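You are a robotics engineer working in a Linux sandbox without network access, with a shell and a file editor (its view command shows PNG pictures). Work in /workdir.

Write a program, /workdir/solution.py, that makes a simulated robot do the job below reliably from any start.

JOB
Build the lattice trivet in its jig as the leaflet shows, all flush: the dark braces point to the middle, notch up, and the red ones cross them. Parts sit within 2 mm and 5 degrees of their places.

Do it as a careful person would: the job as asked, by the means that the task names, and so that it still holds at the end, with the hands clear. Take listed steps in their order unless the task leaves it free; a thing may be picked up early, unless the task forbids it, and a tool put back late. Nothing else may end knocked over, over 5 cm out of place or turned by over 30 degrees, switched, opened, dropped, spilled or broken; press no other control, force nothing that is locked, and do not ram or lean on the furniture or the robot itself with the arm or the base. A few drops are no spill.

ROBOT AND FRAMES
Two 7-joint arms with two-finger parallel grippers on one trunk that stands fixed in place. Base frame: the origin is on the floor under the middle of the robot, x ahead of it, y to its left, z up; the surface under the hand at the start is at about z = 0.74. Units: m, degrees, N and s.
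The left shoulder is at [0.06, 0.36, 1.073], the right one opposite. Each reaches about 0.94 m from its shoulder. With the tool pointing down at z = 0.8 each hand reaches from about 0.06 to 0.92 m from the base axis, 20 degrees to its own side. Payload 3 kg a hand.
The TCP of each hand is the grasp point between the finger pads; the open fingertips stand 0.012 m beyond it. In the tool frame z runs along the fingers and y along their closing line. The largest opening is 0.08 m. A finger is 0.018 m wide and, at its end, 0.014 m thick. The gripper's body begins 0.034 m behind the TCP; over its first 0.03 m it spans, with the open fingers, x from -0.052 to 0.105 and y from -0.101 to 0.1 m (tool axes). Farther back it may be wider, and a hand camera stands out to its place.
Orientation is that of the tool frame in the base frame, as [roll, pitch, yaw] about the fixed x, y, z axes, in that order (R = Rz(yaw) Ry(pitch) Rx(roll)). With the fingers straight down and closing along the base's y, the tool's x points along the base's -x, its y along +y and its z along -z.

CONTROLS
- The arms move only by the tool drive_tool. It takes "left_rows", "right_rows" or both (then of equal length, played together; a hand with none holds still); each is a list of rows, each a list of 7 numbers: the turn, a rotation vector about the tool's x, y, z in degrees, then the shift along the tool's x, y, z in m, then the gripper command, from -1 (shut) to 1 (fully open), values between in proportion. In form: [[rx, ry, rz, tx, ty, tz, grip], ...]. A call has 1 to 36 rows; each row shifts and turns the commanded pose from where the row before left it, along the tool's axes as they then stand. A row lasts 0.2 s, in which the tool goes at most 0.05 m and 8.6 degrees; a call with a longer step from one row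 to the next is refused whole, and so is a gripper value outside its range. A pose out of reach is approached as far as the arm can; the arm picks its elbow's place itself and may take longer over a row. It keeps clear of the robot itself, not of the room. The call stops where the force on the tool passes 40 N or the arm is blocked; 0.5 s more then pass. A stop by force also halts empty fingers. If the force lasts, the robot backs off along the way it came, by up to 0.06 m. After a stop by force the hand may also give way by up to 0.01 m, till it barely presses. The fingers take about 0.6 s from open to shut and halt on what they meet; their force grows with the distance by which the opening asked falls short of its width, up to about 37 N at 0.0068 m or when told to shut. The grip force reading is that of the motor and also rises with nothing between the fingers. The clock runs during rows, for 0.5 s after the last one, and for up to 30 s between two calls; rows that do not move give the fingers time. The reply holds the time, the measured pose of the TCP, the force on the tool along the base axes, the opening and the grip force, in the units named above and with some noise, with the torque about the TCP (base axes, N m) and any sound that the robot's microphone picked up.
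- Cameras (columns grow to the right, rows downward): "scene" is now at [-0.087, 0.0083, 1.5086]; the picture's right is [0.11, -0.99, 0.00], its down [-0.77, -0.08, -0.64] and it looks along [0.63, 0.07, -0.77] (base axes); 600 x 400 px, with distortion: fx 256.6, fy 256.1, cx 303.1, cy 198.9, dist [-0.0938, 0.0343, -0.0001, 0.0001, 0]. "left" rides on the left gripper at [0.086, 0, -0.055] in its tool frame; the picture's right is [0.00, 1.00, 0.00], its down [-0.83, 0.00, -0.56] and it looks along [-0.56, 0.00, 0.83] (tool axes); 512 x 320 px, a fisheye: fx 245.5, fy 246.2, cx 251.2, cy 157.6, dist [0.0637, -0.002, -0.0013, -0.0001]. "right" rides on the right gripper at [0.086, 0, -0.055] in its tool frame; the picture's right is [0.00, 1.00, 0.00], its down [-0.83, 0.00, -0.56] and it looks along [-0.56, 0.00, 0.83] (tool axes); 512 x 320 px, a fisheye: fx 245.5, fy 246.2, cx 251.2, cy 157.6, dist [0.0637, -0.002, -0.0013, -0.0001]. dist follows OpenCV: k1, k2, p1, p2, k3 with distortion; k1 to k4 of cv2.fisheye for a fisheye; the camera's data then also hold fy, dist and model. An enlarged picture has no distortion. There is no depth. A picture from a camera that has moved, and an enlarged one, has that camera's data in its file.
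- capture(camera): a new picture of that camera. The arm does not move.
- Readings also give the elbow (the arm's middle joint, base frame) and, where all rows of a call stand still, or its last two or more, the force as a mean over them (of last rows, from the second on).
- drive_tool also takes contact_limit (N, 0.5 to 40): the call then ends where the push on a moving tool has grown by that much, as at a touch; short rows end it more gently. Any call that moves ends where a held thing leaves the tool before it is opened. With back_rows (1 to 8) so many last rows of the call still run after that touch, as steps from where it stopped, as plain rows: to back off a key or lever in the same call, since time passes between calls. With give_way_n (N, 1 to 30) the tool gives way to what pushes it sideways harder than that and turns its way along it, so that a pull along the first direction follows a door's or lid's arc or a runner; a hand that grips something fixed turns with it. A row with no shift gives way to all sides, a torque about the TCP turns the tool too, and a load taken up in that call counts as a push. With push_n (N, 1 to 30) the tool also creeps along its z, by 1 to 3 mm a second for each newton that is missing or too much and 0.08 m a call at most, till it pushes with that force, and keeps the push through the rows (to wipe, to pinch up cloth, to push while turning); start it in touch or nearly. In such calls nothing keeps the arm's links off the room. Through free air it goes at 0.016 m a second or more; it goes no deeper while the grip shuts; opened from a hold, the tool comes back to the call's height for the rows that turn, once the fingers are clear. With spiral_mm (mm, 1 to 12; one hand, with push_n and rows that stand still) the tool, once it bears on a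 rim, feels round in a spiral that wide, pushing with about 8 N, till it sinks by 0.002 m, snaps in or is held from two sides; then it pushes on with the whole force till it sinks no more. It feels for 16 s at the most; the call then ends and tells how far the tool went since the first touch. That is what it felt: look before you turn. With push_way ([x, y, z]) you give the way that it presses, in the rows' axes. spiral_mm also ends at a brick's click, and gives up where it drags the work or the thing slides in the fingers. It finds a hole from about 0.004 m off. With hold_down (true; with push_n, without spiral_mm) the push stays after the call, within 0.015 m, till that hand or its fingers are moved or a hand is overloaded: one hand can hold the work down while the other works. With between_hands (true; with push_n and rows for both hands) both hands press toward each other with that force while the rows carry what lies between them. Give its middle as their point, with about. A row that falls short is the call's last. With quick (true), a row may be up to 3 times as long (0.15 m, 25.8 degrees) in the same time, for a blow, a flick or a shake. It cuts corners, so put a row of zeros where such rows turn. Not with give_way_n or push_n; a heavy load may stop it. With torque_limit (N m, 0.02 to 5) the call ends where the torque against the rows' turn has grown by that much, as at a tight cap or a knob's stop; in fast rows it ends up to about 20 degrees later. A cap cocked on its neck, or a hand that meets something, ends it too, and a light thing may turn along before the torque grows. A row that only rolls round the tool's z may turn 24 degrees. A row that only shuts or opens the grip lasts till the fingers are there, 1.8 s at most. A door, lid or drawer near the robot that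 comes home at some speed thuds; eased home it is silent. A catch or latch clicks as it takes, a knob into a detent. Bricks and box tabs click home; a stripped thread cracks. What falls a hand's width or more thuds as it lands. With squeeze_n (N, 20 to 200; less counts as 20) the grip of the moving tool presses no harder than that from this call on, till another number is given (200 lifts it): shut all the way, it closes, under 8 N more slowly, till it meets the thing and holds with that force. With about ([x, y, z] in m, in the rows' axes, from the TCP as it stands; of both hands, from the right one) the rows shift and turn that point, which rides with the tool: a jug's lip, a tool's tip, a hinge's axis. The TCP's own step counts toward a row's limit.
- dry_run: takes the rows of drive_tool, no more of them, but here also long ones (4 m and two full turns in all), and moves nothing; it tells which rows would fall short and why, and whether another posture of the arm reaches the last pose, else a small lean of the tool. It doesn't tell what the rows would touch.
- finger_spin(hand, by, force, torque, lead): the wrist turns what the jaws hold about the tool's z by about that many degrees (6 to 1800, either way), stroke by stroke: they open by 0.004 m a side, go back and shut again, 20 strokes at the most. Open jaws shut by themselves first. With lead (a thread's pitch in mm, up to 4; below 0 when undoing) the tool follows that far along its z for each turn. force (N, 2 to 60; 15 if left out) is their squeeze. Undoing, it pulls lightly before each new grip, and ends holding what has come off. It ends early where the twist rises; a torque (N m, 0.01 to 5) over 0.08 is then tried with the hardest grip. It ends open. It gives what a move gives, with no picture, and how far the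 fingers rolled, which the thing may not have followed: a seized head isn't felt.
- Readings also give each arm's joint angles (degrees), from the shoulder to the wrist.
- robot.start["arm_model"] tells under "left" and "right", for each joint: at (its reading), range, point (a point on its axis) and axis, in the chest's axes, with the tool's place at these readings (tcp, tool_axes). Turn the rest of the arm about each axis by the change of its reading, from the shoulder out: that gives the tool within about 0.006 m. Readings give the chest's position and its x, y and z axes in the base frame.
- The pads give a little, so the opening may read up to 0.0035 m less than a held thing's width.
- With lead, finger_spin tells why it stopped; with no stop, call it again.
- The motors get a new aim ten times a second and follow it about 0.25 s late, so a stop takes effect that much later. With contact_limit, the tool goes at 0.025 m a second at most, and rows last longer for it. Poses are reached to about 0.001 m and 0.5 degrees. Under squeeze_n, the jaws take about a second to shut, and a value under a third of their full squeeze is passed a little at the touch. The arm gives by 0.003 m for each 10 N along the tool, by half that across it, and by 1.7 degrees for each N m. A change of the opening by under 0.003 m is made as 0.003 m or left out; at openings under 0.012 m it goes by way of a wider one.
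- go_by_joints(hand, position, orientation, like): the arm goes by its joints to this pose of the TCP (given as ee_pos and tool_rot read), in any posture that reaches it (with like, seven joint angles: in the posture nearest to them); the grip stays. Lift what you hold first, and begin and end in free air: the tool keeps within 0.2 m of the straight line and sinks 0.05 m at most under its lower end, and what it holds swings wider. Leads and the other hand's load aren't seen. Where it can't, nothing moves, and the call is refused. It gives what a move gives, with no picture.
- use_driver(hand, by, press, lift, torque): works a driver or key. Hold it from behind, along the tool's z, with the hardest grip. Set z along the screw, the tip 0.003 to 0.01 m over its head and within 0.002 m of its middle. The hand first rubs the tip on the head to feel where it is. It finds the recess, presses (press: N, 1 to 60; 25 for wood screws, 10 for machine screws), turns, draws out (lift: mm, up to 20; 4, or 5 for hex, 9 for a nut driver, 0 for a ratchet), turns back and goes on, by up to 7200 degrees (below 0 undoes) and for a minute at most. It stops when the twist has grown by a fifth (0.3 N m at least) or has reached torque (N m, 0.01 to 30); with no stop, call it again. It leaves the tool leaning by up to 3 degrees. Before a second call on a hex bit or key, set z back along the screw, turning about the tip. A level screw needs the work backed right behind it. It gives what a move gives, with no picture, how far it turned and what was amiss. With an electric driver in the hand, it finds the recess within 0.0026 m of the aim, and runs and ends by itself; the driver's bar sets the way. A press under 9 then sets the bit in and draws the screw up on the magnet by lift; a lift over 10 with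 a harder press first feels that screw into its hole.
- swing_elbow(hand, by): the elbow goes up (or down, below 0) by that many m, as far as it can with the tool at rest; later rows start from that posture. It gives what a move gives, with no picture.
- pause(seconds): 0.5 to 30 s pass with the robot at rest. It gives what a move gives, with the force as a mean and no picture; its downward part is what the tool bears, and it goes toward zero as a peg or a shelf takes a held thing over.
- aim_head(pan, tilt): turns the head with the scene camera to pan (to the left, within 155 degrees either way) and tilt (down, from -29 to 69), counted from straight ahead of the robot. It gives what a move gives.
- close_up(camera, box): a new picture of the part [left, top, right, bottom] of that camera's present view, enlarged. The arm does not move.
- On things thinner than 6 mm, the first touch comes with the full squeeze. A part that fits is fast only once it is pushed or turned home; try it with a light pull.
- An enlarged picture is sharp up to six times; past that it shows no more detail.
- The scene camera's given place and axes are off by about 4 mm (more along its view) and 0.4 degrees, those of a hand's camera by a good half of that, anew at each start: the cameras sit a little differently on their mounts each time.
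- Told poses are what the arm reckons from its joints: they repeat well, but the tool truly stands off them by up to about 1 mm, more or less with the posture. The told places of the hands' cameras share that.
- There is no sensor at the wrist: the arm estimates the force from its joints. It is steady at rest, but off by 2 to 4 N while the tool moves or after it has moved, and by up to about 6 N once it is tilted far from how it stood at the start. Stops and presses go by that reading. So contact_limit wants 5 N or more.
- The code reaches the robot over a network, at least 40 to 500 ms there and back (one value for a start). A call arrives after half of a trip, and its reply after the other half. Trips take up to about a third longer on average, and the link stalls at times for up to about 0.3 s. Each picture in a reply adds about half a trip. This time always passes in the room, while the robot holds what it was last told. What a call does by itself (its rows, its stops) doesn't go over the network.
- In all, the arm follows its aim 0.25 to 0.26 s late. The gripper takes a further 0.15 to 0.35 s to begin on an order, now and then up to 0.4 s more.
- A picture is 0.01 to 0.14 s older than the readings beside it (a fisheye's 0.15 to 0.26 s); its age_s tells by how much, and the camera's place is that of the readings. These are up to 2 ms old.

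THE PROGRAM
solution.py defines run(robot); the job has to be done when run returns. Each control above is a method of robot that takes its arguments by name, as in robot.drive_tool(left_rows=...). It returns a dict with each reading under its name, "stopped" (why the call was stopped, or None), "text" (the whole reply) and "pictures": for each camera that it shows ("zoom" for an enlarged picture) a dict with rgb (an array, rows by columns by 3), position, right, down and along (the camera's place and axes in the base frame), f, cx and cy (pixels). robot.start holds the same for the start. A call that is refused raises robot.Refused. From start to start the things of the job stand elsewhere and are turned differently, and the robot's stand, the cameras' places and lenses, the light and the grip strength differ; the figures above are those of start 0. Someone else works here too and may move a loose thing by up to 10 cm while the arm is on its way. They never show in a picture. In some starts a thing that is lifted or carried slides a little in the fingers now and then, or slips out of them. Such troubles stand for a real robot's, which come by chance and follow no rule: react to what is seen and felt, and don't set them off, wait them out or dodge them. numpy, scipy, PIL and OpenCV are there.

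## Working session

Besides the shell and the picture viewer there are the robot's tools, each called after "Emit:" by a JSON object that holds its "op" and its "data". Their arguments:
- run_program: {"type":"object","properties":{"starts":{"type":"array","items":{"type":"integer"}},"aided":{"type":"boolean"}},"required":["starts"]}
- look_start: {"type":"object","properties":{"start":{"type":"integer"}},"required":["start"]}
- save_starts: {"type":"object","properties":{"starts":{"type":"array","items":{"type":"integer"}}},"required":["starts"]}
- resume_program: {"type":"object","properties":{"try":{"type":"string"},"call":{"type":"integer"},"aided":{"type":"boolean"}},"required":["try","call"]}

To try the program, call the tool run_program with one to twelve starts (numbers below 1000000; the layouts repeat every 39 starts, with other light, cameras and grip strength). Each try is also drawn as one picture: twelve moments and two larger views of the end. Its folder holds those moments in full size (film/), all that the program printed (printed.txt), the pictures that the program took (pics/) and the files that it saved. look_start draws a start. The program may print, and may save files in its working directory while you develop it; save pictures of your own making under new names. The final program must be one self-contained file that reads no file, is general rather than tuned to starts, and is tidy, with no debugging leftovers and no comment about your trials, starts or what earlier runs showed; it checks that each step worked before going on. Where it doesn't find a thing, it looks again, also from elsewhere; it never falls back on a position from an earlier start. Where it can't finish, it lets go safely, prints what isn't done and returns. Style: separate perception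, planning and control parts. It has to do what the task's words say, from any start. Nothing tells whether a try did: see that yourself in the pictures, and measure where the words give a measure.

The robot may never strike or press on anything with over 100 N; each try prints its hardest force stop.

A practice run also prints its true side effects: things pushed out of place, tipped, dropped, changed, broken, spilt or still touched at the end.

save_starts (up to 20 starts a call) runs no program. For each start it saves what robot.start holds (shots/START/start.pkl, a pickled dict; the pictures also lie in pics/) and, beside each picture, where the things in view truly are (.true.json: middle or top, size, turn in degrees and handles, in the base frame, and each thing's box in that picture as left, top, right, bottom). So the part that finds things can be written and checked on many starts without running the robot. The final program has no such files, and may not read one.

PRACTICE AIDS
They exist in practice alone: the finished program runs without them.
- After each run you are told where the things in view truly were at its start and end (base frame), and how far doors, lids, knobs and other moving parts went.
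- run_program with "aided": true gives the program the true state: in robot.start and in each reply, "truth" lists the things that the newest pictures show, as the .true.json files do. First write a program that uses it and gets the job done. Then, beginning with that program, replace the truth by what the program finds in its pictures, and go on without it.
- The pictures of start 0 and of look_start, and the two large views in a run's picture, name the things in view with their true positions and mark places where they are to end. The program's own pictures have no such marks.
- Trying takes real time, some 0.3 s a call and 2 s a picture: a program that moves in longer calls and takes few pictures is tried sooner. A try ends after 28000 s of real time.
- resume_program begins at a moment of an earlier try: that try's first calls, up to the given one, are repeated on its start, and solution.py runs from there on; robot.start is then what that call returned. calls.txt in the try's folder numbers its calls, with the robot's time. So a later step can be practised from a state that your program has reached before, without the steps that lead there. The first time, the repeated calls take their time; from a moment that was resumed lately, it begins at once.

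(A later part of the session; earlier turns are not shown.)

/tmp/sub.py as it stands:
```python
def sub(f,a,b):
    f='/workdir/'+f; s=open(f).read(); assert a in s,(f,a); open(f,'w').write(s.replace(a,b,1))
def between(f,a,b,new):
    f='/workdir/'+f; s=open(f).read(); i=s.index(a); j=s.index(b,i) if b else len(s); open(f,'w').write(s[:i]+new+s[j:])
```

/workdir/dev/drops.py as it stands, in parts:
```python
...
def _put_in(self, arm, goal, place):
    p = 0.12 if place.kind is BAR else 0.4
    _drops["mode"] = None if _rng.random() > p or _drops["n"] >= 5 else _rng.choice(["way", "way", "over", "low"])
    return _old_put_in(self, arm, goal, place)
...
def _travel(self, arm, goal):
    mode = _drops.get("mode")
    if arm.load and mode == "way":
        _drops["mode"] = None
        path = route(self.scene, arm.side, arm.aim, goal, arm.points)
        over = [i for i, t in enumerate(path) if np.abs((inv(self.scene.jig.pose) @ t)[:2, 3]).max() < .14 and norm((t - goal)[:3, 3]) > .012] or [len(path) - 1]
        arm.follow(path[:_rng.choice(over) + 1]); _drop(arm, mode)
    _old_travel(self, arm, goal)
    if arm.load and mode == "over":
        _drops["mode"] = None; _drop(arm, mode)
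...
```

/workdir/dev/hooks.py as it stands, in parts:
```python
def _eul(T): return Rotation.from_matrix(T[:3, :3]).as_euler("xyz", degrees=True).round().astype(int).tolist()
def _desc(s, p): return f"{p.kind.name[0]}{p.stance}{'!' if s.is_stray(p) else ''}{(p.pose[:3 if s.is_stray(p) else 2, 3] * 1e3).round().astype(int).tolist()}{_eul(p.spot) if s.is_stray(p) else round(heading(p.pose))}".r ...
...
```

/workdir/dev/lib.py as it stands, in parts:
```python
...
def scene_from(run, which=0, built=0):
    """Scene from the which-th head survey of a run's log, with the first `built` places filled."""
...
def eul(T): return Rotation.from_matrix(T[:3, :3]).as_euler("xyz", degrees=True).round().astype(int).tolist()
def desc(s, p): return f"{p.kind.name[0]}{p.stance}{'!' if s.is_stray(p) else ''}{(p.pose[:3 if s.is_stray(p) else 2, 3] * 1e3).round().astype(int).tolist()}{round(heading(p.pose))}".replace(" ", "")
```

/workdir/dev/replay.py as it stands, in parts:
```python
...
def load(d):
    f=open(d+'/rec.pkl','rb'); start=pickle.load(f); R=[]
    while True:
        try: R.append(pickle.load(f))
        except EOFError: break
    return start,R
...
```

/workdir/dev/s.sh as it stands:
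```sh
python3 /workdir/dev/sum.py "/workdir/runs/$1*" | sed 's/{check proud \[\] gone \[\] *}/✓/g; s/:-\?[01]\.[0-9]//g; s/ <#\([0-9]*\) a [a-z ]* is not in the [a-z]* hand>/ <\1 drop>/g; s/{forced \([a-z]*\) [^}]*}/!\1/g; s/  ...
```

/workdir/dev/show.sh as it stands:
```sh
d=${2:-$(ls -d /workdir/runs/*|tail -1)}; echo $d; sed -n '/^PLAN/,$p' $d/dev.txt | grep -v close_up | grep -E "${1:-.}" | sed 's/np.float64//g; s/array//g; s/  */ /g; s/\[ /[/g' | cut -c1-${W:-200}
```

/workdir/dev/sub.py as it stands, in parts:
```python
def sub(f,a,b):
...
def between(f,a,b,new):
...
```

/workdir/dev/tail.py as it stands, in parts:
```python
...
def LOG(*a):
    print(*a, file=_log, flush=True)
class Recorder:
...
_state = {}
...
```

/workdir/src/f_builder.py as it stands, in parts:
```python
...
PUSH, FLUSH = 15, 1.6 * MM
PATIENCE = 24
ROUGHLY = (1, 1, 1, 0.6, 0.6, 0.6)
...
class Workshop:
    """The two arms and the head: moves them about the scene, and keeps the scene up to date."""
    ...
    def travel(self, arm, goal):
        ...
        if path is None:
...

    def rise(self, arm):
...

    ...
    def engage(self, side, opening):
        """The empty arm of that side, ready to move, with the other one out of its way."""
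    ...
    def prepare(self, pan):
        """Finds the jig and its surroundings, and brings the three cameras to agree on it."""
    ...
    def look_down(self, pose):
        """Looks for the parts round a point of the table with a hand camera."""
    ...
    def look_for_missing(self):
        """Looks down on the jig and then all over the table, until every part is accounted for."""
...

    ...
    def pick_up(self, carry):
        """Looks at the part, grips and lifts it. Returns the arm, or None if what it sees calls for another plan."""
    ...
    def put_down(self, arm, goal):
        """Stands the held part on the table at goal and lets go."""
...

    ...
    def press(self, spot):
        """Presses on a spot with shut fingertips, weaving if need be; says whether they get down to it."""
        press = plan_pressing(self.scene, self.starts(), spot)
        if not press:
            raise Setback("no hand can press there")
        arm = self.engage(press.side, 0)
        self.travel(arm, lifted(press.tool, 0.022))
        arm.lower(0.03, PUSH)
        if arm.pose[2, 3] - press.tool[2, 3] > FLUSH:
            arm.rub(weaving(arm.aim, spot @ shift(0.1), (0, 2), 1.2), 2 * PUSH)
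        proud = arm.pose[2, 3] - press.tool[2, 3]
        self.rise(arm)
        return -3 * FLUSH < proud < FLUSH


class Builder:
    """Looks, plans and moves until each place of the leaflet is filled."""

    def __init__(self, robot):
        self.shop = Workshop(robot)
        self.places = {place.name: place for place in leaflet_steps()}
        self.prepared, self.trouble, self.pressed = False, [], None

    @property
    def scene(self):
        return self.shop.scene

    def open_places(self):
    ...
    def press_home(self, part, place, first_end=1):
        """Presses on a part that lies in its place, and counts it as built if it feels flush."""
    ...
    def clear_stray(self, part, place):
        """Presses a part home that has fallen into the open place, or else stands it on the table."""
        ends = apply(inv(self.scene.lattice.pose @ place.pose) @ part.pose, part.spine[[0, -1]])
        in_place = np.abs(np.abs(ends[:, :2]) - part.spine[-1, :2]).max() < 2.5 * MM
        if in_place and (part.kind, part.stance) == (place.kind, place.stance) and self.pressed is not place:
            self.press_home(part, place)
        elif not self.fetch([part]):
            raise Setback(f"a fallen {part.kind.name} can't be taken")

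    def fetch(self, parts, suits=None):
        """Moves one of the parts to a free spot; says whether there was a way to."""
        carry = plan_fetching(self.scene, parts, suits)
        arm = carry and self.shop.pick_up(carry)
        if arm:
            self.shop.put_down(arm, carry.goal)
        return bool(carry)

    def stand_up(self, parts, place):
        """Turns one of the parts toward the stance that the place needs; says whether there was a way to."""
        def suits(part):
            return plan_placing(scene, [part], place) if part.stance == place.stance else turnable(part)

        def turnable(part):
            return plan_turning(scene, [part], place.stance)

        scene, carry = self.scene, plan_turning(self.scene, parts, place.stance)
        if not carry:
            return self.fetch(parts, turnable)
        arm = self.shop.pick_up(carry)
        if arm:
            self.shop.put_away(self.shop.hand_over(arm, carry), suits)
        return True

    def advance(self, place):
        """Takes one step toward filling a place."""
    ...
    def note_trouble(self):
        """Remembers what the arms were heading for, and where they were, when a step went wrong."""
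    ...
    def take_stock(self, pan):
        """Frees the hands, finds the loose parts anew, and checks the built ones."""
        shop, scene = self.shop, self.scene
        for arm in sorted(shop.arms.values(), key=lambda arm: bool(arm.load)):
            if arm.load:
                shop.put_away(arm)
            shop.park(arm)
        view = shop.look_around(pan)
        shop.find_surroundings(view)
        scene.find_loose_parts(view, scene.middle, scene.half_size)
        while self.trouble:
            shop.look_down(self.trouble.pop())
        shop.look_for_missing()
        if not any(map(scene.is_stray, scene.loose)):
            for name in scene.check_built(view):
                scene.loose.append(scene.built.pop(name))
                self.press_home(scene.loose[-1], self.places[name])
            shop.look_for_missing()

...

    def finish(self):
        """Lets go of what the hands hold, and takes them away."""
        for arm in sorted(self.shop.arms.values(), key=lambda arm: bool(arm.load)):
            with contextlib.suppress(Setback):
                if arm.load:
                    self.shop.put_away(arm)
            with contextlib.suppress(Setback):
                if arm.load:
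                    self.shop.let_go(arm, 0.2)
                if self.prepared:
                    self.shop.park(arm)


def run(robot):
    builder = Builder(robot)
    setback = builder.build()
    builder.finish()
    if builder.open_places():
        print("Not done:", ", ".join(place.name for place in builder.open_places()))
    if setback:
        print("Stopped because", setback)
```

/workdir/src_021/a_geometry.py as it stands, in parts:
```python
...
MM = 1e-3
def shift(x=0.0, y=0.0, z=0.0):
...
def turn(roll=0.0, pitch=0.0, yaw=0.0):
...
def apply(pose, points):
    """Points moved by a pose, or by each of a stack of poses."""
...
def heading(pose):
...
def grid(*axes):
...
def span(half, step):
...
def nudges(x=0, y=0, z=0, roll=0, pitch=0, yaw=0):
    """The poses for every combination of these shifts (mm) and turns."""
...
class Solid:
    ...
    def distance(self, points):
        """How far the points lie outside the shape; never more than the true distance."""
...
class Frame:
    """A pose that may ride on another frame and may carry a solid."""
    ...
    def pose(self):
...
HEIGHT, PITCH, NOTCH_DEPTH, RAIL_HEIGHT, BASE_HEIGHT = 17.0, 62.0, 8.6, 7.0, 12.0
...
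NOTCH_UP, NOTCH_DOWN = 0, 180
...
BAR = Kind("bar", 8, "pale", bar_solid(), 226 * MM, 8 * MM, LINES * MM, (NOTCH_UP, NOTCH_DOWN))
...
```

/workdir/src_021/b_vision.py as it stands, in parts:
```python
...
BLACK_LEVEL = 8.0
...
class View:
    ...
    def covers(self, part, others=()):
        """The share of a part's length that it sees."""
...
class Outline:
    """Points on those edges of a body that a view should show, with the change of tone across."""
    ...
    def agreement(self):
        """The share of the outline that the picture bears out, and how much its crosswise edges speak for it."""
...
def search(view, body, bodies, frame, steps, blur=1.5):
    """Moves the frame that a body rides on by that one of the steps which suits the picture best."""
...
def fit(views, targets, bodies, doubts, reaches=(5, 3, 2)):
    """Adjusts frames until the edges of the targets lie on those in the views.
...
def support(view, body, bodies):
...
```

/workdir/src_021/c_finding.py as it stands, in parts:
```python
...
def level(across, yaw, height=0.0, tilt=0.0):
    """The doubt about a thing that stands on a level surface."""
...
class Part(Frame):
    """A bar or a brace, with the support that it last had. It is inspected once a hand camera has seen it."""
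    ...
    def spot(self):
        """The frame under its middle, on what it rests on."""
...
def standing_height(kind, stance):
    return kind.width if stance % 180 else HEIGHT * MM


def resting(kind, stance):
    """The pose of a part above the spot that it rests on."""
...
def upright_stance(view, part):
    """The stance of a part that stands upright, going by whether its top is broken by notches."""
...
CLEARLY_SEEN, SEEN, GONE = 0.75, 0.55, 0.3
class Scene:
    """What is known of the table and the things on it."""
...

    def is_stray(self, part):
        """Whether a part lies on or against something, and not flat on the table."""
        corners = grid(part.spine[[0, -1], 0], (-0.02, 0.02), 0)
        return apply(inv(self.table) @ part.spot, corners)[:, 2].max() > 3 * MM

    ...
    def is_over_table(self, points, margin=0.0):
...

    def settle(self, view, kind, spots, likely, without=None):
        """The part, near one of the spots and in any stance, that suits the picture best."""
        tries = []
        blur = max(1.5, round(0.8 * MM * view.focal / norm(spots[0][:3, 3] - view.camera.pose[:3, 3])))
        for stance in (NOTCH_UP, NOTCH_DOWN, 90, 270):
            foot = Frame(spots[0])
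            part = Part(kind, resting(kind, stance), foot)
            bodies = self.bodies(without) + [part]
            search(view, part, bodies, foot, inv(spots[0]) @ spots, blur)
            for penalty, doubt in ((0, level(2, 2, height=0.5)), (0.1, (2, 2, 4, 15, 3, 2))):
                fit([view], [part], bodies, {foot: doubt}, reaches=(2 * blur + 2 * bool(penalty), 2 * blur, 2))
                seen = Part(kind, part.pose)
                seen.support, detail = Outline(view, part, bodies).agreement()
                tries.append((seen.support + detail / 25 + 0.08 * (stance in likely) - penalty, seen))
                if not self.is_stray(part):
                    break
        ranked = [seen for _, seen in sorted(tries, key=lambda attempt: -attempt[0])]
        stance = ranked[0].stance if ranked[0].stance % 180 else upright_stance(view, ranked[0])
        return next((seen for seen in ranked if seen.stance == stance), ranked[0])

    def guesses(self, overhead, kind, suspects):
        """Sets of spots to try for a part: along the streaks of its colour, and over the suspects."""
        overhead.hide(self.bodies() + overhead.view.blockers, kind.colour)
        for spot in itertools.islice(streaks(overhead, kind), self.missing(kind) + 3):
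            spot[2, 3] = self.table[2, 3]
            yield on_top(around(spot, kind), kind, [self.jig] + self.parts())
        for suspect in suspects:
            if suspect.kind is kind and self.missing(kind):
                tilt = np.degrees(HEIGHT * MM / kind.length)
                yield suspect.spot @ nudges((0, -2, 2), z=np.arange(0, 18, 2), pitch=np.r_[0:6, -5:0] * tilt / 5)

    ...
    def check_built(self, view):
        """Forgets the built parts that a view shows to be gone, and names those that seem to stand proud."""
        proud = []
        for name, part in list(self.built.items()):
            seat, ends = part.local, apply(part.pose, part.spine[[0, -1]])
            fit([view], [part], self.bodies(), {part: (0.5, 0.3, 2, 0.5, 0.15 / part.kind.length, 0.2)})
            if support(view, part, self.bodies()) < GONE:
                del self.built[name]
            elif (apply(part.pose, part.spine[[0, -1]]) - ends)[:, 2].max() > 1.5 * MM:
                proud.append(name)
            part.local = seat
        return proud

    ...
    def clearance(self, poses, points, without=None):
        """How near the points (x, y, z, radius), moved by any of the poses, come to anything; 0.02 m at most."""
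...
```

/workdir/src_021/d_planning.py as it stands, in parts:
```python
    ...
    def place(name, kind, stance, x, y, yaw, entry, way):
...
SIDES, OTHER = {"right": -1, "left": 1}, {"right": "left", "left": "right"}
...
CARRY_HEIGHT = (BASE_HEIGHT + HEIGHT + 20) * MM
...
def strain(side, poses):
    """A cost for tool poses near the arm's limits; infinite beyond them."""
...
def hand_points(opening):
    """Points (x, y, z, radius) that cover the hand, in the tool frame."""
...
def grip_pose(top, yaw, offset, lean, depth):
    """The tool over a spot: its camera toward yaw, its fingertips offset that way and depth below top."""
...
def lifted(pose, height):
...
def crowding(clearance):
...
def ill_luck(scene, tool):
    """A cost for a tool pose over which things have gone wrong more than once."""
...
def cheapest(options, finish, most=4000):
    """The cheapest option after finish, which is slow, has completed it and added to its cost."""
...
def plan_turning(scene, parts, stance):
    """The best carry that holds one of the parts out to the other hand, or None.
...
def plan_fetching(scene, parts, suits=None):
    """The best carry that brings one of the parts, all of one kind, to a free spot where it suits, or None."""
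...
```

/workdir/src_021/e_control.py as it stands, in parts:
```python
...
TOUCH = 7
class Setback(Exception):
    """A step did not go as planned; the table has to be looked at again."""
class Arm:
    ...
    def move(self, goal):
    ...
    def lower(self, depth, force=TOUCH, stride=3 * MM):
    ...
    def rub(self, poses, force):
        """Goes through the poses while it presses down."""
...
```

View /tmp/m.png

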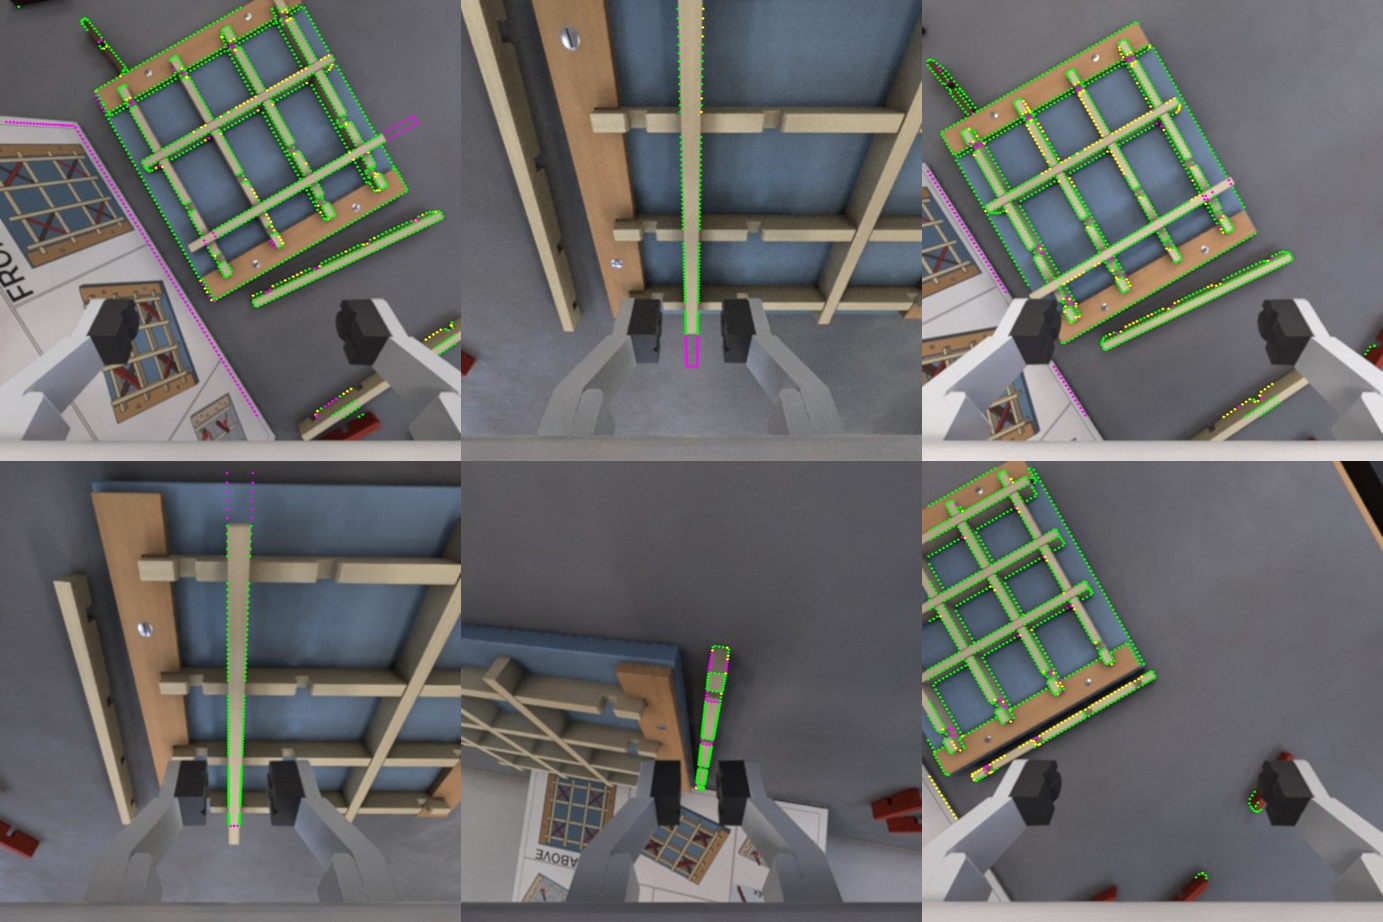

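```bash
cd /workdir && cat dev/tail.py dev/make.py dev/sum.py dev/sub.py; ls shots 2>/dev/null | head -3; f=$(ls shots/*/*.true.json shots/*/pics/*.true.json 2>/dev/null | head -1); python3 -c "
import json,sys
d=json.load(open('$f')); print(json.dumps(d)[:1200])"; bash dev/s.sh 020 | grep -o -E "<[0-9]+ drop> [^ ]+ [^ ]+" | tr '\n' ';'; echo;  bash dev/s.sh 021 | grep -o -E "<[0-9]+ drop> [^ ]+ [^ ]+" | tr '\n' ';'; df -h /workdir | tail -1
```

```text
# ===== dev harness =====
import pickle, time, traceback, zlib
_log = open("dev.txt", "w")
np.set_printoptions(precision=2, suppress=True, linewidth=220)
def LOG(*a):
    print(*a, file=_log, flush=True)
class Recorder:
    def __init__(self, robot):
        self._robot, self.start, self.Refused, self.n = robot, robot.start, robot.Refused, 0
        self._f = open("rec.pkl", "wb"); pickle.dump(robot.start, self._f)
    def __getattr__(self, name):
        def call(**kw):
            try:
                r = getattr(self._robot, name)(**kw)
            except self.Refused as e:
                LOG("   REFUSED", name, e); raise
            self.n += 1
            pickle.dump((name, kw, r), self._f); self._f.flush()
            if name == "drive_tool":
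                for h in ("left", "right"):
                    if h + "_rows" in kw:
                        t = [l for l in r["text"].split("\n") if ":" not in l[:24] and "joints allow" not in l]
                        LOG(f"      #{self.n} t={r['clock']} {h[0]} n={len(kw[h+'_rows'])}", np.array(r[h + "_ee_pos"]) * 1e3, r[h + "_tool_rot"], "F", r[h + "_wrist_force"], "w", r[h + "_grip_width"], " ".join(t)[:90] or r["stopped"] or "")
            else:
                LOG(f"      #{self.n} {name}", r["text"][:200] if name == "dry_run" else "")
            return r
        return call
def _wrap(owner, name, after):
    old = getattr(owner, name) if isinstance(owner, type) else globals()[name]
    def new(*a, **k):
        r = old(*a, **k); after(r, *a, **k); return r
    setattr(owner, name, new) if isinstance(owner, type) else globals().__setitem__(name, new)
def _overlay(view, targets, bodies, scale=2):
    im = np.clip((view.rgb - BLACK_LEVEL) * 1.2, 0, 255).astype(np.uint8); im = cv2.resize(im, None, fx=scale, fy=scale, interpolation=cv2.INTER_CUBIC)
    for t in targets:
        o = Outline(view, t, bodies)
        if not len(o.points): continue
        off, cl = o.measure(2.0)
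        for p, a, c in zip(o.pixels(), off, cl):
            col = (0, 255, 0) if abs(a) < .7 and c > .3 else (255, 255, 0) if abs(a) < 1.5 and c > .3 else (255, 0, 255)
            q = ((p + .5) * scale - .5) * 16; cv2.circle(im, (int(q[0]), int(q[1])), 14, col, -1, cv2.LINE_AA, 4)
    return im
_state = {}
def _save(tag, view, targets, bodies, scale=2):
    cv2.imwrite(f"o{_state['robot'].n:04d}_{tag}.jpg", _overlay(view, targets, bodies, scale)[..., ::-1], [1, 88])
def _after_fit(r, views, targets, bodies, doubts, **k): _state["fit"] = (views, targets, bodies, doubts)
_wrap(None, "fit", _after_fit)
exec(HOOKS)
_run = run
def run(robot):
    rec = _state["robot"] = Recorder(robot); t = time.time()
    try:
        _run(rec)
    except BaseException:
        LOG(traceback.format_exc()); print(traceback.format_exc()[-300:])
    rec.capture(camera="scene")
    LOG("real time", time.time() - t)
import glob,sys
src=''.join(open(f).read() for f in sorted(glob.glob('/workdir/src/[a-y]_*.py')))
if 'final' not in sys.argv:
    hooks=open('/workdir/dev/hooks.py').read()+''.join(open(f).read() for f in sys.argv[1:])
    src+=open('/workdir/dev/tail.py').read().replace('exec(HOOKS)',hooks)
open('/workdir/solution.py','w').write(src); compile(src,'solution.py','exec'); print(len(src.split('\n')),'lines')
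import sys,re,glob
for d in sorted(sum([glob.glob(a) for a in sys.argv[1:]],[])):
    out=[]; 
    try: L=open(d+'/dev.txt').read().split('\n')
    except: continue
    n=''
    for l in L:
        m=re.match(r'\s+#(\d+)',l)
        if m: n=m.group(1)
        if l.startswith('PLAN'):
            w=l.split(); out.append(f' {w[1][0].upper()}{w[3]}{w[4]}')
        elif 'LINED' in l and l.split()[1]!='0': out.append('+')
        elif 'WIGGLED' in l: out.append('w')
        elif 'PRESSED' in l: out.append(f':{float(l.split()[1]):.1f}')
        elif l.startswith('SETBACK'): out.append(f' <#{n} {l[8:60]}>')
        elif l.startswith('Traceback'): out.append(' CRASH')
        elif l.startswith('NOTE'): out.append(' {'+l[5:60]+'}')
        elif l.startswith('real time'): out.append(f' [{float(l.split()[2]):.0f}s]')
    print(d.split('/')[-1],''.join(out))
def sub(f,a,b):
    f='/workdir/'+(f if '/' in f else 'src/'+f+'.py'); s=open(f).read(); assert a in s,(f,a); open(f,'w').write(s.replace(a,b,1))
def between(f,a,b,new):
    f='/workdir/'+(f if '/' in f else 'src/'+f+'.py'); s=open(f).read(); i=s.index(a); j=s.index(b,i) if b else len(s); open(f,'w').write(s[:i]+new+s[j:])
0
1
10
{"time_s": 0.0, "things": [{"name": "lattice bar", "centre": [0.443, -0.095, 0.748], "size": [0.226, 0.008, 0.017], "yaw": 93.0, "tilt": 0, "foot_top_z": [0.74, 0.757], "box": [-38, 39, 45, 79]}, {"name": "lattice bar", "centre": [0.664, 0.193, 0.749], "size": [0.226, 0.008, 0.017], "yaw": -1.0, "tilt": 180, "foot_top_z": [0.74, 0.757], "box": [155, 104, 184, 223]}, {"name": "dark brace", "centre": [0.756, -0.185, 0.748], "size": [0.075, 0.007, 0.017], "yaw": -106.0, "tilt": 0, "foot_top_z": [0.74, 0.757], "box": [19, 192, 46, 209]}, {"name": "red brace", "centre": [0.585, 0.419, 0.748], "size": [0.075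, 0.007, 0.017], "yaw": -10.0, "tilt": 180, "foot_top_z": [0.74, 0.757], "box": [307, 102, 330, 153]}, {"name": "lattice bar", "centre": [0.501, -0.27, 0.748], "size": [0.226, 0.008, 0.017], "yaw": -90.0, "tilt": 0, "foot_top_z": [0.74, 0.757], "box": [-46, 92, -7, 108]}, {"name": "lattice bar", "centre": [0.654, 0.253, 0.749], "size": [0.226, 0.008, 0.017], "yaw": 0.0, "tilt": 180, "foot_top_z": [0.74, 0.757], "box": [195, 97, 215, 220]}, {"name": "dark brace", "centre": [0.761, -0.283, 0.748], "size": [0.075, 0.007, 0.017], "yaw": 62.0, "tilt": 0, "foot_top_z": [0.74, 0.757], "box":
<108 drop> ✓ L3r;<269 drop> ✓ U3r;<586 drop> ✓ R4l;<45 drop> ✓ L1l+w;<217 drop> U2lF U2l;<419 drop> ✓ R1l;<44 drop> ✓ L1lw;<528 drop> ✓ D4l;<459 drop> ✓ R2l;<441 drop> {check proud;
<98 drop> L3rF L3rw;<46 drop> L1rF <68;<90 drop> ✓ L1r;<257 drop> ✓ U4l;<45 drop> L1lF <69;<111 drop> L3rF L3l;<150 drop> ✓ L3l;<660 drop> ✓ R4l;/dev/vda        252G  9.8G   72G  13% /
```

```bash
cd /workdir && (bash dev/s.sh 020; bash dev/s.sh 021) | sed -E 's/ [LUDR][1-4][lr]( |$)/ /g; s/ [LUDR][1-4][lr]( |$)/ /g; s/ [LUDR][1-4][lr]( |$)/ /g;s/ [LUDR][1-4][lr]( |$)/ /g' | cut -c1-330
```

```text
020_start10 L2rww L3rw L4lw <#379 the dark brace has slid in the fingers> ✓ D3r+ R1l+ R3l+ R4lF ✓ [1680s]
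020_start11 L1lww L2rw R4lF ✓ [1324s]
020_start12 L2rww <108 drop> ✓ <269 drop> ✓ R2lF <586 drop> ✓ ✓ [1597s]
020_start13 L1rw L3r+ U3lw D2r+ D4rH D4rH D4lH R2l+ ✓ [1628s]
020_start14 L1lw ✓ [1211s]
020_start15 <45 drop> ✓ L1l+w L4rw D3rF D4rF R2lF R3l+ R4lF ✓ [1612s]
020_start16 U4lw D3rF D3rF D4rH D4rH D4lH R2l+ ✓ [1638s]
020_start17 U1lw <#215 the bar has slid in the fingers> <217 drop> U2lF <#248 a bar is not where it was> ✓ U2lwww U3lwww U4lw D3rF D4rF <#589 the fingers met something beside a red brace> ✓ <#609 the fingers met something beside a red brace> ✓ <#629 the fingers met something beside a red brace> ✓ R4l+++ <#688 red brace 4 does no
020_start18 U1lw <419 drop> ✓ R4lF R4lF R4lH ✓ [1559s]
020_start19 <44 drop> ✓ L1lw L3rw L4rw D1rF D2rF D2rF D3rF <#425 a dark brace is not where it was> ✓ D3rH D4rH D4rH <528 drop> ✓ D4lH <#592 the dark brace has slid in the fingers> ✓ R2l++ R3l+ R4lF ✓ [2032s]
020_start8 L1lwww D4rF <459 drop> ✓ R4lF R4lF ✓ [1504s]
020_start9 L2rw L4rF D2r+ <441 drop> {check proud ['dark brace 2'] gone [] } R1l+ ✓ [1620s]
021_start0 L1lw L2rw L3rw L4rwww+w ✓ [1223s]
021_start1 L1rw L3rw L4rw D3rF D4rF R4l+ ✓ [1203s]
021_start2 <98 drop> L3rF L3rw L4rF <#216 the bar has slid in the fingers> U1rF U2lwww <#344 the bar has slid in the fingers> ✓ D2r+ ✓ [1502s]
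021_start3 <46 drop> L1rF <68 drop> ✓ <90 drop> ✓ L2rw L3rw U1lw D4rF ✓ [1372s]
021_start4 L1l+ <257 drop> ✓ D3r+ ✓ [1188s]
021_start5 <45 drop> L1lF <69 drop> L1lF L1lwww+ww U4lw D1rF D4rF R2lF ✓ [1581s]
021_start52 L1rwww+w <#238 the fingers met something beside a bar> ✓ R2l+ ✓ [1282s]
021_start54 L1lwww L2rw D1rF D2rF D2r+ D3rF D4rF R2lF R4lF ✓ [1500s]
021_start56 D3rF D4rF R4lF ✓ [1286s]
021_start58 D1rF D2rF D3rF D4rF R4lF ✓ [1387s]
021_start6 L2rw <111 drop> L3rF <150 drop> ✓ L4rw D3rF D4rF ✓ [1433s]
021_start7 L4rw <#249 the bar has slid in the fingers> ✓ <#281 the bar has slid in the fingers> ✓ D1rF D3r+ D4rF R2lF R2r+ <660 drop> ✓ ✓ [1624s]
```

```bash
cd /workdir && bash dev/s.sh 020_start17 | cut -c330-700; for r in 021_start3 021_start5; do W=200 bash dev/show.sh 'PLAN|SETTLE|SURVEY hand|SETBACK|#6[5-9] ' runs/$r | sed -n '2,14p'; done; W=200 bash dev/show.sh 'PLAN red brace 4|SETTLE|SURVEY hand|SETBACK|#(588|589|609) ' runs/020_start17 | tail -32
```

```text
 something beside a red brace> ✓ R4l+++ <#688 red brace 4 does not go in> ✓ R4l ✓ [1974s]
PLAN lower bar 1 r 0.27 b0[480,-366]60 pick [-180, 0, -120] put [717.22 -15.4 ] [-180, 0, -90] 24
 SETTLE [-0.26 -0.79 0.72 0. 0. 0.15] 0 0.84
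SETBACK a bar is not in the right hand
SURVEY hand leaflet [168.92 -77.62 -0.48] jig 0.93 missing [0, 0, 0] b0[438,-30]75 d0[706,-366]-91 b0![684,-128,767][0,0,83] d0[726,-256]-78 d0[686,-258]-89
PLAN lower bar 1 rF 0.5 b0![684,-128,767][0,0,83] pick [-180, 0, -97] put [586.14 -319.65] [180, 0, 90] 24
 SETTLE [0.15 0.07 0.2 0. 0. -0.01] 0 0.94
 #65 t=149.1 r n=7 [682.5 -143.2 776.2] [-179.7, 0.1, -97.1] F [1.9, 0.5, 1.3] w 0.0237 
 #66 t=150.2 r n=1 [682.6 -143.2 776.2] [-179.7, 0.1, -97.1] F [1.9, 0.6, 1.1] w 0.0073 
 #67 t=151.4 r n=3 [682.5 -143. 808. ] [-179.7, 0.1, -97.1] F [1.3, 0.6, -0.8] w 0.0073 
 #68 t=158.2 r n=34 [589.3 -304.2 807.7] [179.6, -0.2, 90.8] F [1.5, 2.3, -0.3] w 0.0 stopped in row 33 (right hand): the held thing left the tool; the commanded pose is now th
SETBACK a bar is not in the right hand
 #69 t=159.2 r n=2 [589.4 -304.4 807.7] [179.6, -0.2, 90.9] F [1.8, 1.9, -0.6] w 0.0 
SURVEY hand leaflet [169.09 -77.8 -0.32] jig 0.97 missing [0, 0, 0] b0[640,-300]85 b0[593,-320]-87 d0[741,-381]-76 d0[726,-255]-78 d0[706,-366]-91 d0[686,-257]91
PLAN lower bar 1 l 2.72 b0[450,-204]88 pick [180, 0, 88] put [817.44 35.18] [174, 0, 90] 24
 SETTLE [0.55 0.41 -0.03 0. 0. -0.03] 0 0.85
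SETBACK a bar is not in the left hand
SURVEY hand leaflet [153.01 48.08 2.23] jig 0.92 missing [0, 0, 0] b180[730,286]2 b180[735,250]0 b180[693,217]5 b0[614,-107]-3 b0![800,10,765][0,2,90]
PLAN lower bar 1 lF 1.51 b0![800,10,765][0,2,90] pick [180, 14, 90] put [537.03 80.25] [180, 12, 90] 24
 SETTLE [-0.3 -0.28 0.08 0. 0. -0.03] 0 0.97
 #65 t=158.6 l n=2 [801.1 73. 802.4] [179.9, 14.3, 89.7] F [-0.4, -0.2, -0.4] w 0.0238 
 #66 t=160.0 l n=3 [800.5 75.1 793.6] [179.9, 14.3, 89.7] F [-0.5, -1.3, 0.3] w 0.0238 
 #67 t=162.2 l n=7 [800.7 74.9 772.2] [179.9, 14.3, 89.7] F [-1.5, -0.9, -0.1] w 0.0238 
 #68 t=163.6 l n=1 [800.5 74.8 772. ] [179.9, 14.3, 89.7] F [-1.5, -0.9, -0.1] w 0.0074 
 #69 t=164.8 l n=3 [801.2 74.7 811.1] [-179.8, 14.4, 89.9] F [-0.7, -0.9, -1.1] w 0.0 stopped in row 3 (left hand): the held thing left the tool; the commanded pose is now the 
SETBACK a bar is not in the left hand
SURVEY hand leaflet [152.91 48.48 2.48] jig 0.94 missing [0, 0, 0] b180[730,286]2 b180[734,250]0 b180[693,217]5 b0[613,-106]-3 d0[792,-161]61 b0![801,11,765][0,2,89]
 SETTLE [-0.94 0.28 -0.03 -0. -0. -0.03] 180 0.89
 SETTLE [-0.46 1.46 -0.2 0. -0. 0.02] 180 0.93
 SETTLE [0.34 0.57 -0.94 0. 0. 0.03] 0 0.93
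 SETTLE [0.84 -0.8 0.19 0. 0. -0.39] 0 0.93
 SETTLE [0.07 1.58 0.31 0. 0. 0.03] 0 0.93
 SETTLE [-0.41 -0.14 -0.15 0. 0. -0.16] 0 0.91
 SETTLE [0.38 0.25 0.21 0. 0. -0.29] 0 0.81
 SETTLE [0.5 0.13 -0.39 0. 0. -0.08] 0 0.92
 SETTLE [-1.78 0.62 -1.14 -0. 0. -0.07] 180 0.94
 SETTLE [-1.46 1.04 -1. 0. 0. -0.1 ] 180 0.94
 SETTLE [-1.61 0.65 -1.06 0. -0. -0.24] 180 0.96
PLAN red brace 4 l 8.11 r180[821,341]5 pick [-180, 21, -175] put [563.19 23.28] [180, 21, 135] 23
 SETTLE [-0.16 1.12 -1.13 0. 0. -0.09] 180 0.96
 #588 t=1170.1 l n=3 [816.1 341.3 782.6] [180.0, 20.7, -174.6] F [2.1, -1.0, 2.1] w 0.0232 
 #589 t=1172.2 l n=7 [816.5 340.9 768.3] [-179.9, 20.7, -174.7] F [0.6, -0.7, 2.2] w 0.0232 stopped in row 7 (left hand): the force on the tool changed by as much as was asked; the c
SETBACK the fingers met something beside a red brace
SURVEY hand leaflet [169.8 -20.9 -0.77] jig 0.78 missing [0, 0, 0] r180[820,341]5
PLAN red brace 4 l 7.48 r180[820,341]5 pick [180, 21, -175] put [563.19 23.28] [180, 21, 135] 23
 SETTLE [0.37 0.99 -1.03 0. 0. -0.06] 180 0.97
 #609 t=1217.5 l n=7 [816.5 340.7 765.9] [-179.1, 20.9, -174.5] F [-1.5, 1.0, 6.2] w 0.0232 
SETBACK the fingers met something beside a red brace
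SURVEY hand leaflet [169.45 -20.96 -0.64] jig 0.79 missing [0, 0, 0] r180[820,341]5
PLAN red brace 4 l 7.77 r180[820,341]5 pick [180, -21, 5] put [563.19 23.28] [180, -21, 135] 23
 SETTLE [1.02 1.79 0.25 0. 0. 0.05] 180 0.93
SETBACK the fingers met something beside a red brace
SURVEY hand leaflet [170.63 -20.76 -0.92] jig 0.78 missing [0, 0, 0] r180[820,341]5
PLAN red brace 4 l 6.95 r180[820,341]5 pick [180, -21, 5] put [563.19 23.28] [180, -21, 135] 23
 SETTLE [1.21 1.33 0.3 0. -0. -0.09] 180 0.93
SETBACK red brace 4 does not go in
SURVEY hand leaflet [170.38 -20.73 -0.81] jig 0.91 missing [0, 0, 0] r180[438,35]-60
PLAN red brace 4 l 2.62 r180[438,35]-60 pick [180, 0, 120] put [563.43 22.79] [180, 0, 135] 23
 SETTLE [0.31 -0.37 -0.86 0. 0. -0.03] 180 0.95
```

```bash
cd /workdir && python3 - <<'E'
exec(open('/workdir/dev/sub.py').read())
sub('c_finding','''    return kind.width if stance % 180 else HEIGHT * MM
''','''    return HEIGHT * MM * abs(np.cos(np.radians(stance))) + kind.width * abs(np.sin(np.radians(stance)))
''')
between('c_finding','    def settle(self','    def guesses(','''    def fits(self, view, kind, spots, posture, without):
        """Parts fitted near the spots, starting from a posture over them, each with its merit."""
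        blur = max(1.5, round(0.8 * MM * view.focal / norm(spots[0][:3, 3] - view.camera.pose[:3, 3])))
        foot = Frame(spots[0])
        part = Part(kind, posture, foot)
        bodies = self.bodies(without) + [part]
        search(view, part, bodies, foot, inv(spots[0]) @ spots, blur)
        if self.is_stray(part):
            search(view, part, bodies, foot, nudges(span(kind.length / MM / 6, 1.5), span(1, 0.5)), blur)
        for free, doubt in enumerate((level(2, 2, height=0.5), (2, 2, 4, 15, 3, 2))):
            fit([view], [part], bodies, {foot: doubt}, reaches=(2 * blur + 2 * free, 2 * blur, 2))
            seen = Part(kind, part.pose)
            seen.support, detail = Outline(view, part, bodies).agreement()
            yield seen.support + detail / 25 - 0.1 * free, seen
            if not self.is_stray(part):
                return

    def settle(self, view, kind, spots, likely, without=None):
        """The part, near one of the spots and in any stance, that suits the picture best."""
        def ranked():
            return [seen for merit, seen in sorted(tries, key=lambda each: -each[0] - 0.08 * (each[1].stance in likely))]

        tries = []
        for stance in (NOTCH_UP, NOTCH_DOWN, 90, 270):
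            tries += self.fits(view, kind, spots, resting(kind, stance), without)
        # On other things a part may also lean, or hang on them by its notches.
        if self.is_stray(ranked()[0]):
            hanging = shift(z=-NOTCH_DEPTH * MM) @ resting(kind, NOTCH_DOWN)
            tries += self.fits(view, kind, spots, hanging, without)
            for stance in range(45, 360, 90):
                tries += [(merit - 0.05, seen) for merit, seen in self.fits(view, kind, spots, resting(kind, stance), without)]
        best = ranked()[0]
        stance = best.stance if best.stance % 180 else upright_stance(view, best)
        return next((seen for seen in ranked() if seen.stance == stance), best)

''')
sub('c_finding','''            if support(view, part, self.bodies()) < GONE:
''','''            if support(view, part, self.bodies()) < GONE and view.covers(part, self.loose) > 0.4:
''')
open('src/d_planning.py','a').write('''

Drag = namedtuple("Drag", "cost side part tool step")


def way_out(scene, part):
    """The shift that slides a part furthest into the open, or None if it would gain little."""
    bearings = heading(part.pose) + np.arange(0, 360, 15)
    steps = np.array([apply(turn(yaw=bearing), grid(np.arange(0, 0.13, 0.005), 0, 0)) for bearing in bearings])
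    spines = apply(part.pose, part.spine) + steps[:, :, None]
    room = np.min([body.solid.distance(apply(inv(body.pose), spines)) for body in scene.bodies(part)], axis=0)
    free = (room.min(2) > min(room[0, 0].min() - MM / 2, 0.01)) & scene.is_over_table(spines, margin=0.03)
    gain = (np.minimum(room, 0.035).mean(2) - 0.05 * norm(steps, axis=2)) * np.cumprod(free, axis=1)
    return steps.reshape(-1, 3)[gain.argmax()] if gain.max() > gain[0, 0] + 3 * MM else None


def plan_dragging(scene, parts):
    """The best way to slide one of the parts into the open with shut fingertips on its top, or None."""
    def finish(drag):
        way = [shift(*share * drag.step) @ drag.tool for share in (0, 0.25, 0.5, 1)]
        cost = strain(drag.side, np.array(way)).max() + crowding(scene.clearance(way, hand_points(0), drag.part))
        return drag._replace(cost=drag.cost + cost + ill_luck(scene, drag.tool))

    options = []
    for part in parts:
        step, top = way_out(scene, part), standing_height(part.kind, part.stance)
        for yaw, lean, aside in grid(np.arange(0, 360, 30), span(36, 12), span(12, 6)) if step is not None else ():
            tool = part.spot @ grip_pose(top, yaw, -9 * MM * np.sign(lean), lean, 0) @ shift(y=aside * MM)
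            options += [Drag((lean / 20) ** 2 + (aside / 12) ** 2, side, part, tool, step) for side in SIDES]
    return cheapest(options, finish)
''')
sub('c_finding','''    def is_stray(self, part):''','''    def is_troublesome(self, part):
        """Whether things have gone wrong over a part more than once."""
        return sum(norm((pose - part.pose)[:2, 3]) < part.kind.length / 2 + 0.02 for pose in self.failed_poses) > 1

    def is_stray(self, part):''')
sub('f_builder','''        return -3 * FLUSH < proud < FLUSH
''','''        return -3 * FLUSH < proud < FLUSH

    def drag(self, drag):
        """Slides a part along under shut fingertips, and looks where it has got to."""
        arm = self.engage(drag.side, 0)
        self.travel(arm, lifted(drag.tool, CARRY_HEIGHT))
        arm.move(lifted(drag.tool, 0.012))
        if arm.lower(0.018):
            shares = np.linspace(0, 1, int(norm(drag.step) / (4 * MM)) + 3)
            arm.rub([shift(*share * drag.step) @ arm.aim for share in shares], TOUCH)
        self.rise(arm)
        self.scene.loose.remove(drag.part)
        self.look_down(shift(*drag.step) @ drag.part.pose)
''')
sub('f_builder','''            raise Setback(f"a fallen {part.kind.name} can't be taken")
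''','''            raise Setback(f"a fallen {part.kind.name} can't be taken")
        elif part not in self.scene.loose:
            self.take_stock(0)
''')
between('f_builder','    def fetch(self','    def stand_up(','''    def fetch(self, parts, suits=None):
        """Carries one of the parts to a free spot, or drags it toward one; says whether there was a way to."""
        carry = plan_fetching(self.scene, parts, suits)
        if not carry or self.scene.is_troublesome(carry.part):
            drag = plan_dragging(self.scene, [carry.part] if carry else parts)
            if drag:
                self.shop.drag(drag)
                return True
        arm = carry and self.shop.pick_up(carry)
        if arm:
            self.shop.put_down(arm, carry.goal)
        return bool(carry)

''')
between('f_builder','        if not any(map(scene.is_stray, scene.loose)):','    def finish(self):','''        proud = scene.check_built(view)
        shop.look_for_missing()
        if not any(map(scene.is_stray, scene.loose)):
            for name in proud:
                scene.loose.append(scene.built.pop(name))
                self.press_home(scene.loose[-1], self.places[name])

    def build(self):
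        """Goes on until the trivet stands checked; after too many vain steps in a row it returns why not."""
        upset, reason, idle, fewest = False, "nothing helps", 0, len(self.places)
        while idle < PATIENCE:
            pan, todo = (0, 0, 12, -12)[idle % 4], self.open_places()
            try:
                if not self.prepared:
                    self.shop.prepare(pan)
                    self.prepared = True
                    self.shop.look_for_missing()
                elif upset or not todo:
                    self.take_stock(pan)
                    if not self.open_places():
                        return None
                else:
                    self.advance(todo[0])
                upset = False
            except Setback as setback:
                upset, reason = True, str(setback)
                if self.prepared:
                    self.note_trouble()
            idle = 0 if len(self.open_places()) < fewest else idle + 1
            fewest = min(fewest, len(self.open_places()))
        return reason

''')
sub('f_builder','PATIENCE = 24','PATIENCE = 48')
sub('f_builder','''    setback = builder.build()''','''    reason = builder.build()''')
sub('f_builder','''    if setback:
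        print("Stopped because", setback)''','''    if reason:
        print("Stopped because", reason)''')
E
cat > /tmp/t.py <<'E'
import sys; sys.path.insert(0,'/workdir/dev')
from lib import *
s=scene_from('/workdir/runs/022_start41',6,7)
print([desc(s,p) for p in s.loose])
b=[p for p in s.loose if p.kind is BAR]
t=time.time(); d=plan_dragging(s,b); print(d.cost,d.side,d.step,eul(d.tool),d.tool[:3,3],time.time()-t)
t=time.time(); c=plan_fetching(s,b); print(c and (c.cost,eul(c.part.spot@c.pick)),time.time()-t)
b[0].local=shift(*d.step)@b[0].local
t=time.time(); c=plan_turning(s,b,180); print(c and (c.cost,eul(c.part.spot@c.pick)),time.time()-t)
for p in s.loose: print(desc(s,p),way_out(s,p))
E
python3 /tmp/t.py
```

```text
['r180[595,416]14', 'r180[692,371]-1', 'r180[442,348]26', 'r180[747,429]-28', 'b0[611,180]0', 'd0[689,-452]13', 'd0[745,-228]-19', 'd0[757,-300]-15']
0.08333333333333263 left [0.006 0.024 0.   ] [180, 0, 90] [0.611 0.18  0.769] 0.33995795249938965
None 26.579637050628662
(np.float64(0.6000000000000005), [180, 20, 180]) 0.022760391235351562
r180[595,416]14 None
r180[692,371]-1 None
r180[442,348]26 None
r180[747,429]-28 None
b0[617,204]0 None
d0[689,-452]13 None
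d0[745,-228]-19 None
d0[757,-300]-15 None
```

```bash
cd /workdir && cat > dev/dump.py <<'E'
def _truth():
    return _state.get("truth") or []
_old_getattr = Recorder.__getattr__
def _getattr(self, name):
    call = _old_getattr(self, name)
    def new(**kw):
        r = call(**kw)
        if r.get("truth") and r.get("pictures"): _state["truth"] = r["truth"]
        return r
    return new
Recorder.__getattr__ = _getattr
def _things():
    t = _truth(); return t["things"] if isinstance(t, dict) else t
def _err(p):
    c = [t for t in _things() if t["name"].endswith(p.kind.name)]
    if not c: return "no truth"
    t = min(c, key=lambda t: norm(np.array(t["centre"]) - p.pose[:3, 3]))
    return f"err {(apply(inv(p.pose), t['centre']) * 1e3).round().astype(int).tolist()} yaw {(t['yaw'] - heading(p.pose) + 90) % 180 - 90:.0f} tilt {t['tilt']}/{np.degrees(np.arccos(p.pose[2, 2])):.0f}"
def _dump(tag, s, view, extra):
    d = dict(tag=tag, rgb=(view.rgb - BLACK_LEVEL).round().clip(0, 255).astype(np.uint8), f=view.focal, c=view.centre, cam=view.camera.pose,
             blockers=[(b.pose, b.solid.corners[1][:, 1].min() * 2) for b in view.blockers], jig=s.jig.pose, lattice=s.lattice.local, leaflet=s.leaflet.pose, wall=s.wall.pose,
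             middle=s.middle, half=s.half_size, built=list(s.built), loose=[(p.kind.name, p.pose, p.inspected, p.support) for p in s.loose],
             awaited=s.awaited and (s.awaited.kind.name, s.awaited.pose), truth=_things(), **extra)
    pickle.dump(d, open(f"s{_state['robot'].n:04d}_{tag}.pkl", "wb"))
_old_flp = Scene.find_loose_parts
def _flp(s, view, middle, half_size, inspecting=False):
    if s.failed_poses: _dump("survey", s, view, dict(args=(middle, half_size, inspecting)))
    _old_flp(s, view, middle, half_size, inspecting)
    for p in s.loose:
        if s.is_stray(p) and view.covers(p) > .5: LOG("  TRUTH", _desc(s, p), round(p.support, 2), _err(p))
Scene.find_loose_parts = _flp
_old_settle2 = Scene.settle
def _settle2(s, view, kind, spots, likely, without=None):
    if without and s.is_stray(without): _dump("inspect", s, view, dict(index=s.loose.index(without)))
    r = _old_settle2(s, view, kind, spots, likely, without)
    if without and s.is_stray(without): LOG("  TRUTH inspect", _desc(s, r), round(r.support, 2), _err(r))
    return r
Scene.settle = _settle2
E
cat >> dev/hooks.py <<'E'
_old_drag = Workshop.drag
def _drag(self, d):
    LOG("PLAN", _state.get("place"), d.side[0] + "D", round(d.cost, 2), _desc(self.scene, d.part), "step", d.step * 1e3, _eul(d.tool)); return _old_drag(self, d)
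Workshop.drag = _drag
E
python3 - <<'E'
exec(open('/workdir/dev/sub.py').read())
sub('dev/drops.py','p = 0.12 if place.kind is BAR else 0.4','p = 0.3')
sub('dev/drops.py','["way", "way", "over", "low"]','["way", "way", "way", "way", "over", "low"]')
sub('dev/drops.py','.max() < .14 and','.max() < .16 and')
E
python3 dev/make.py dev/drops.py dev/dump.py
```

```text
2052 lines
```

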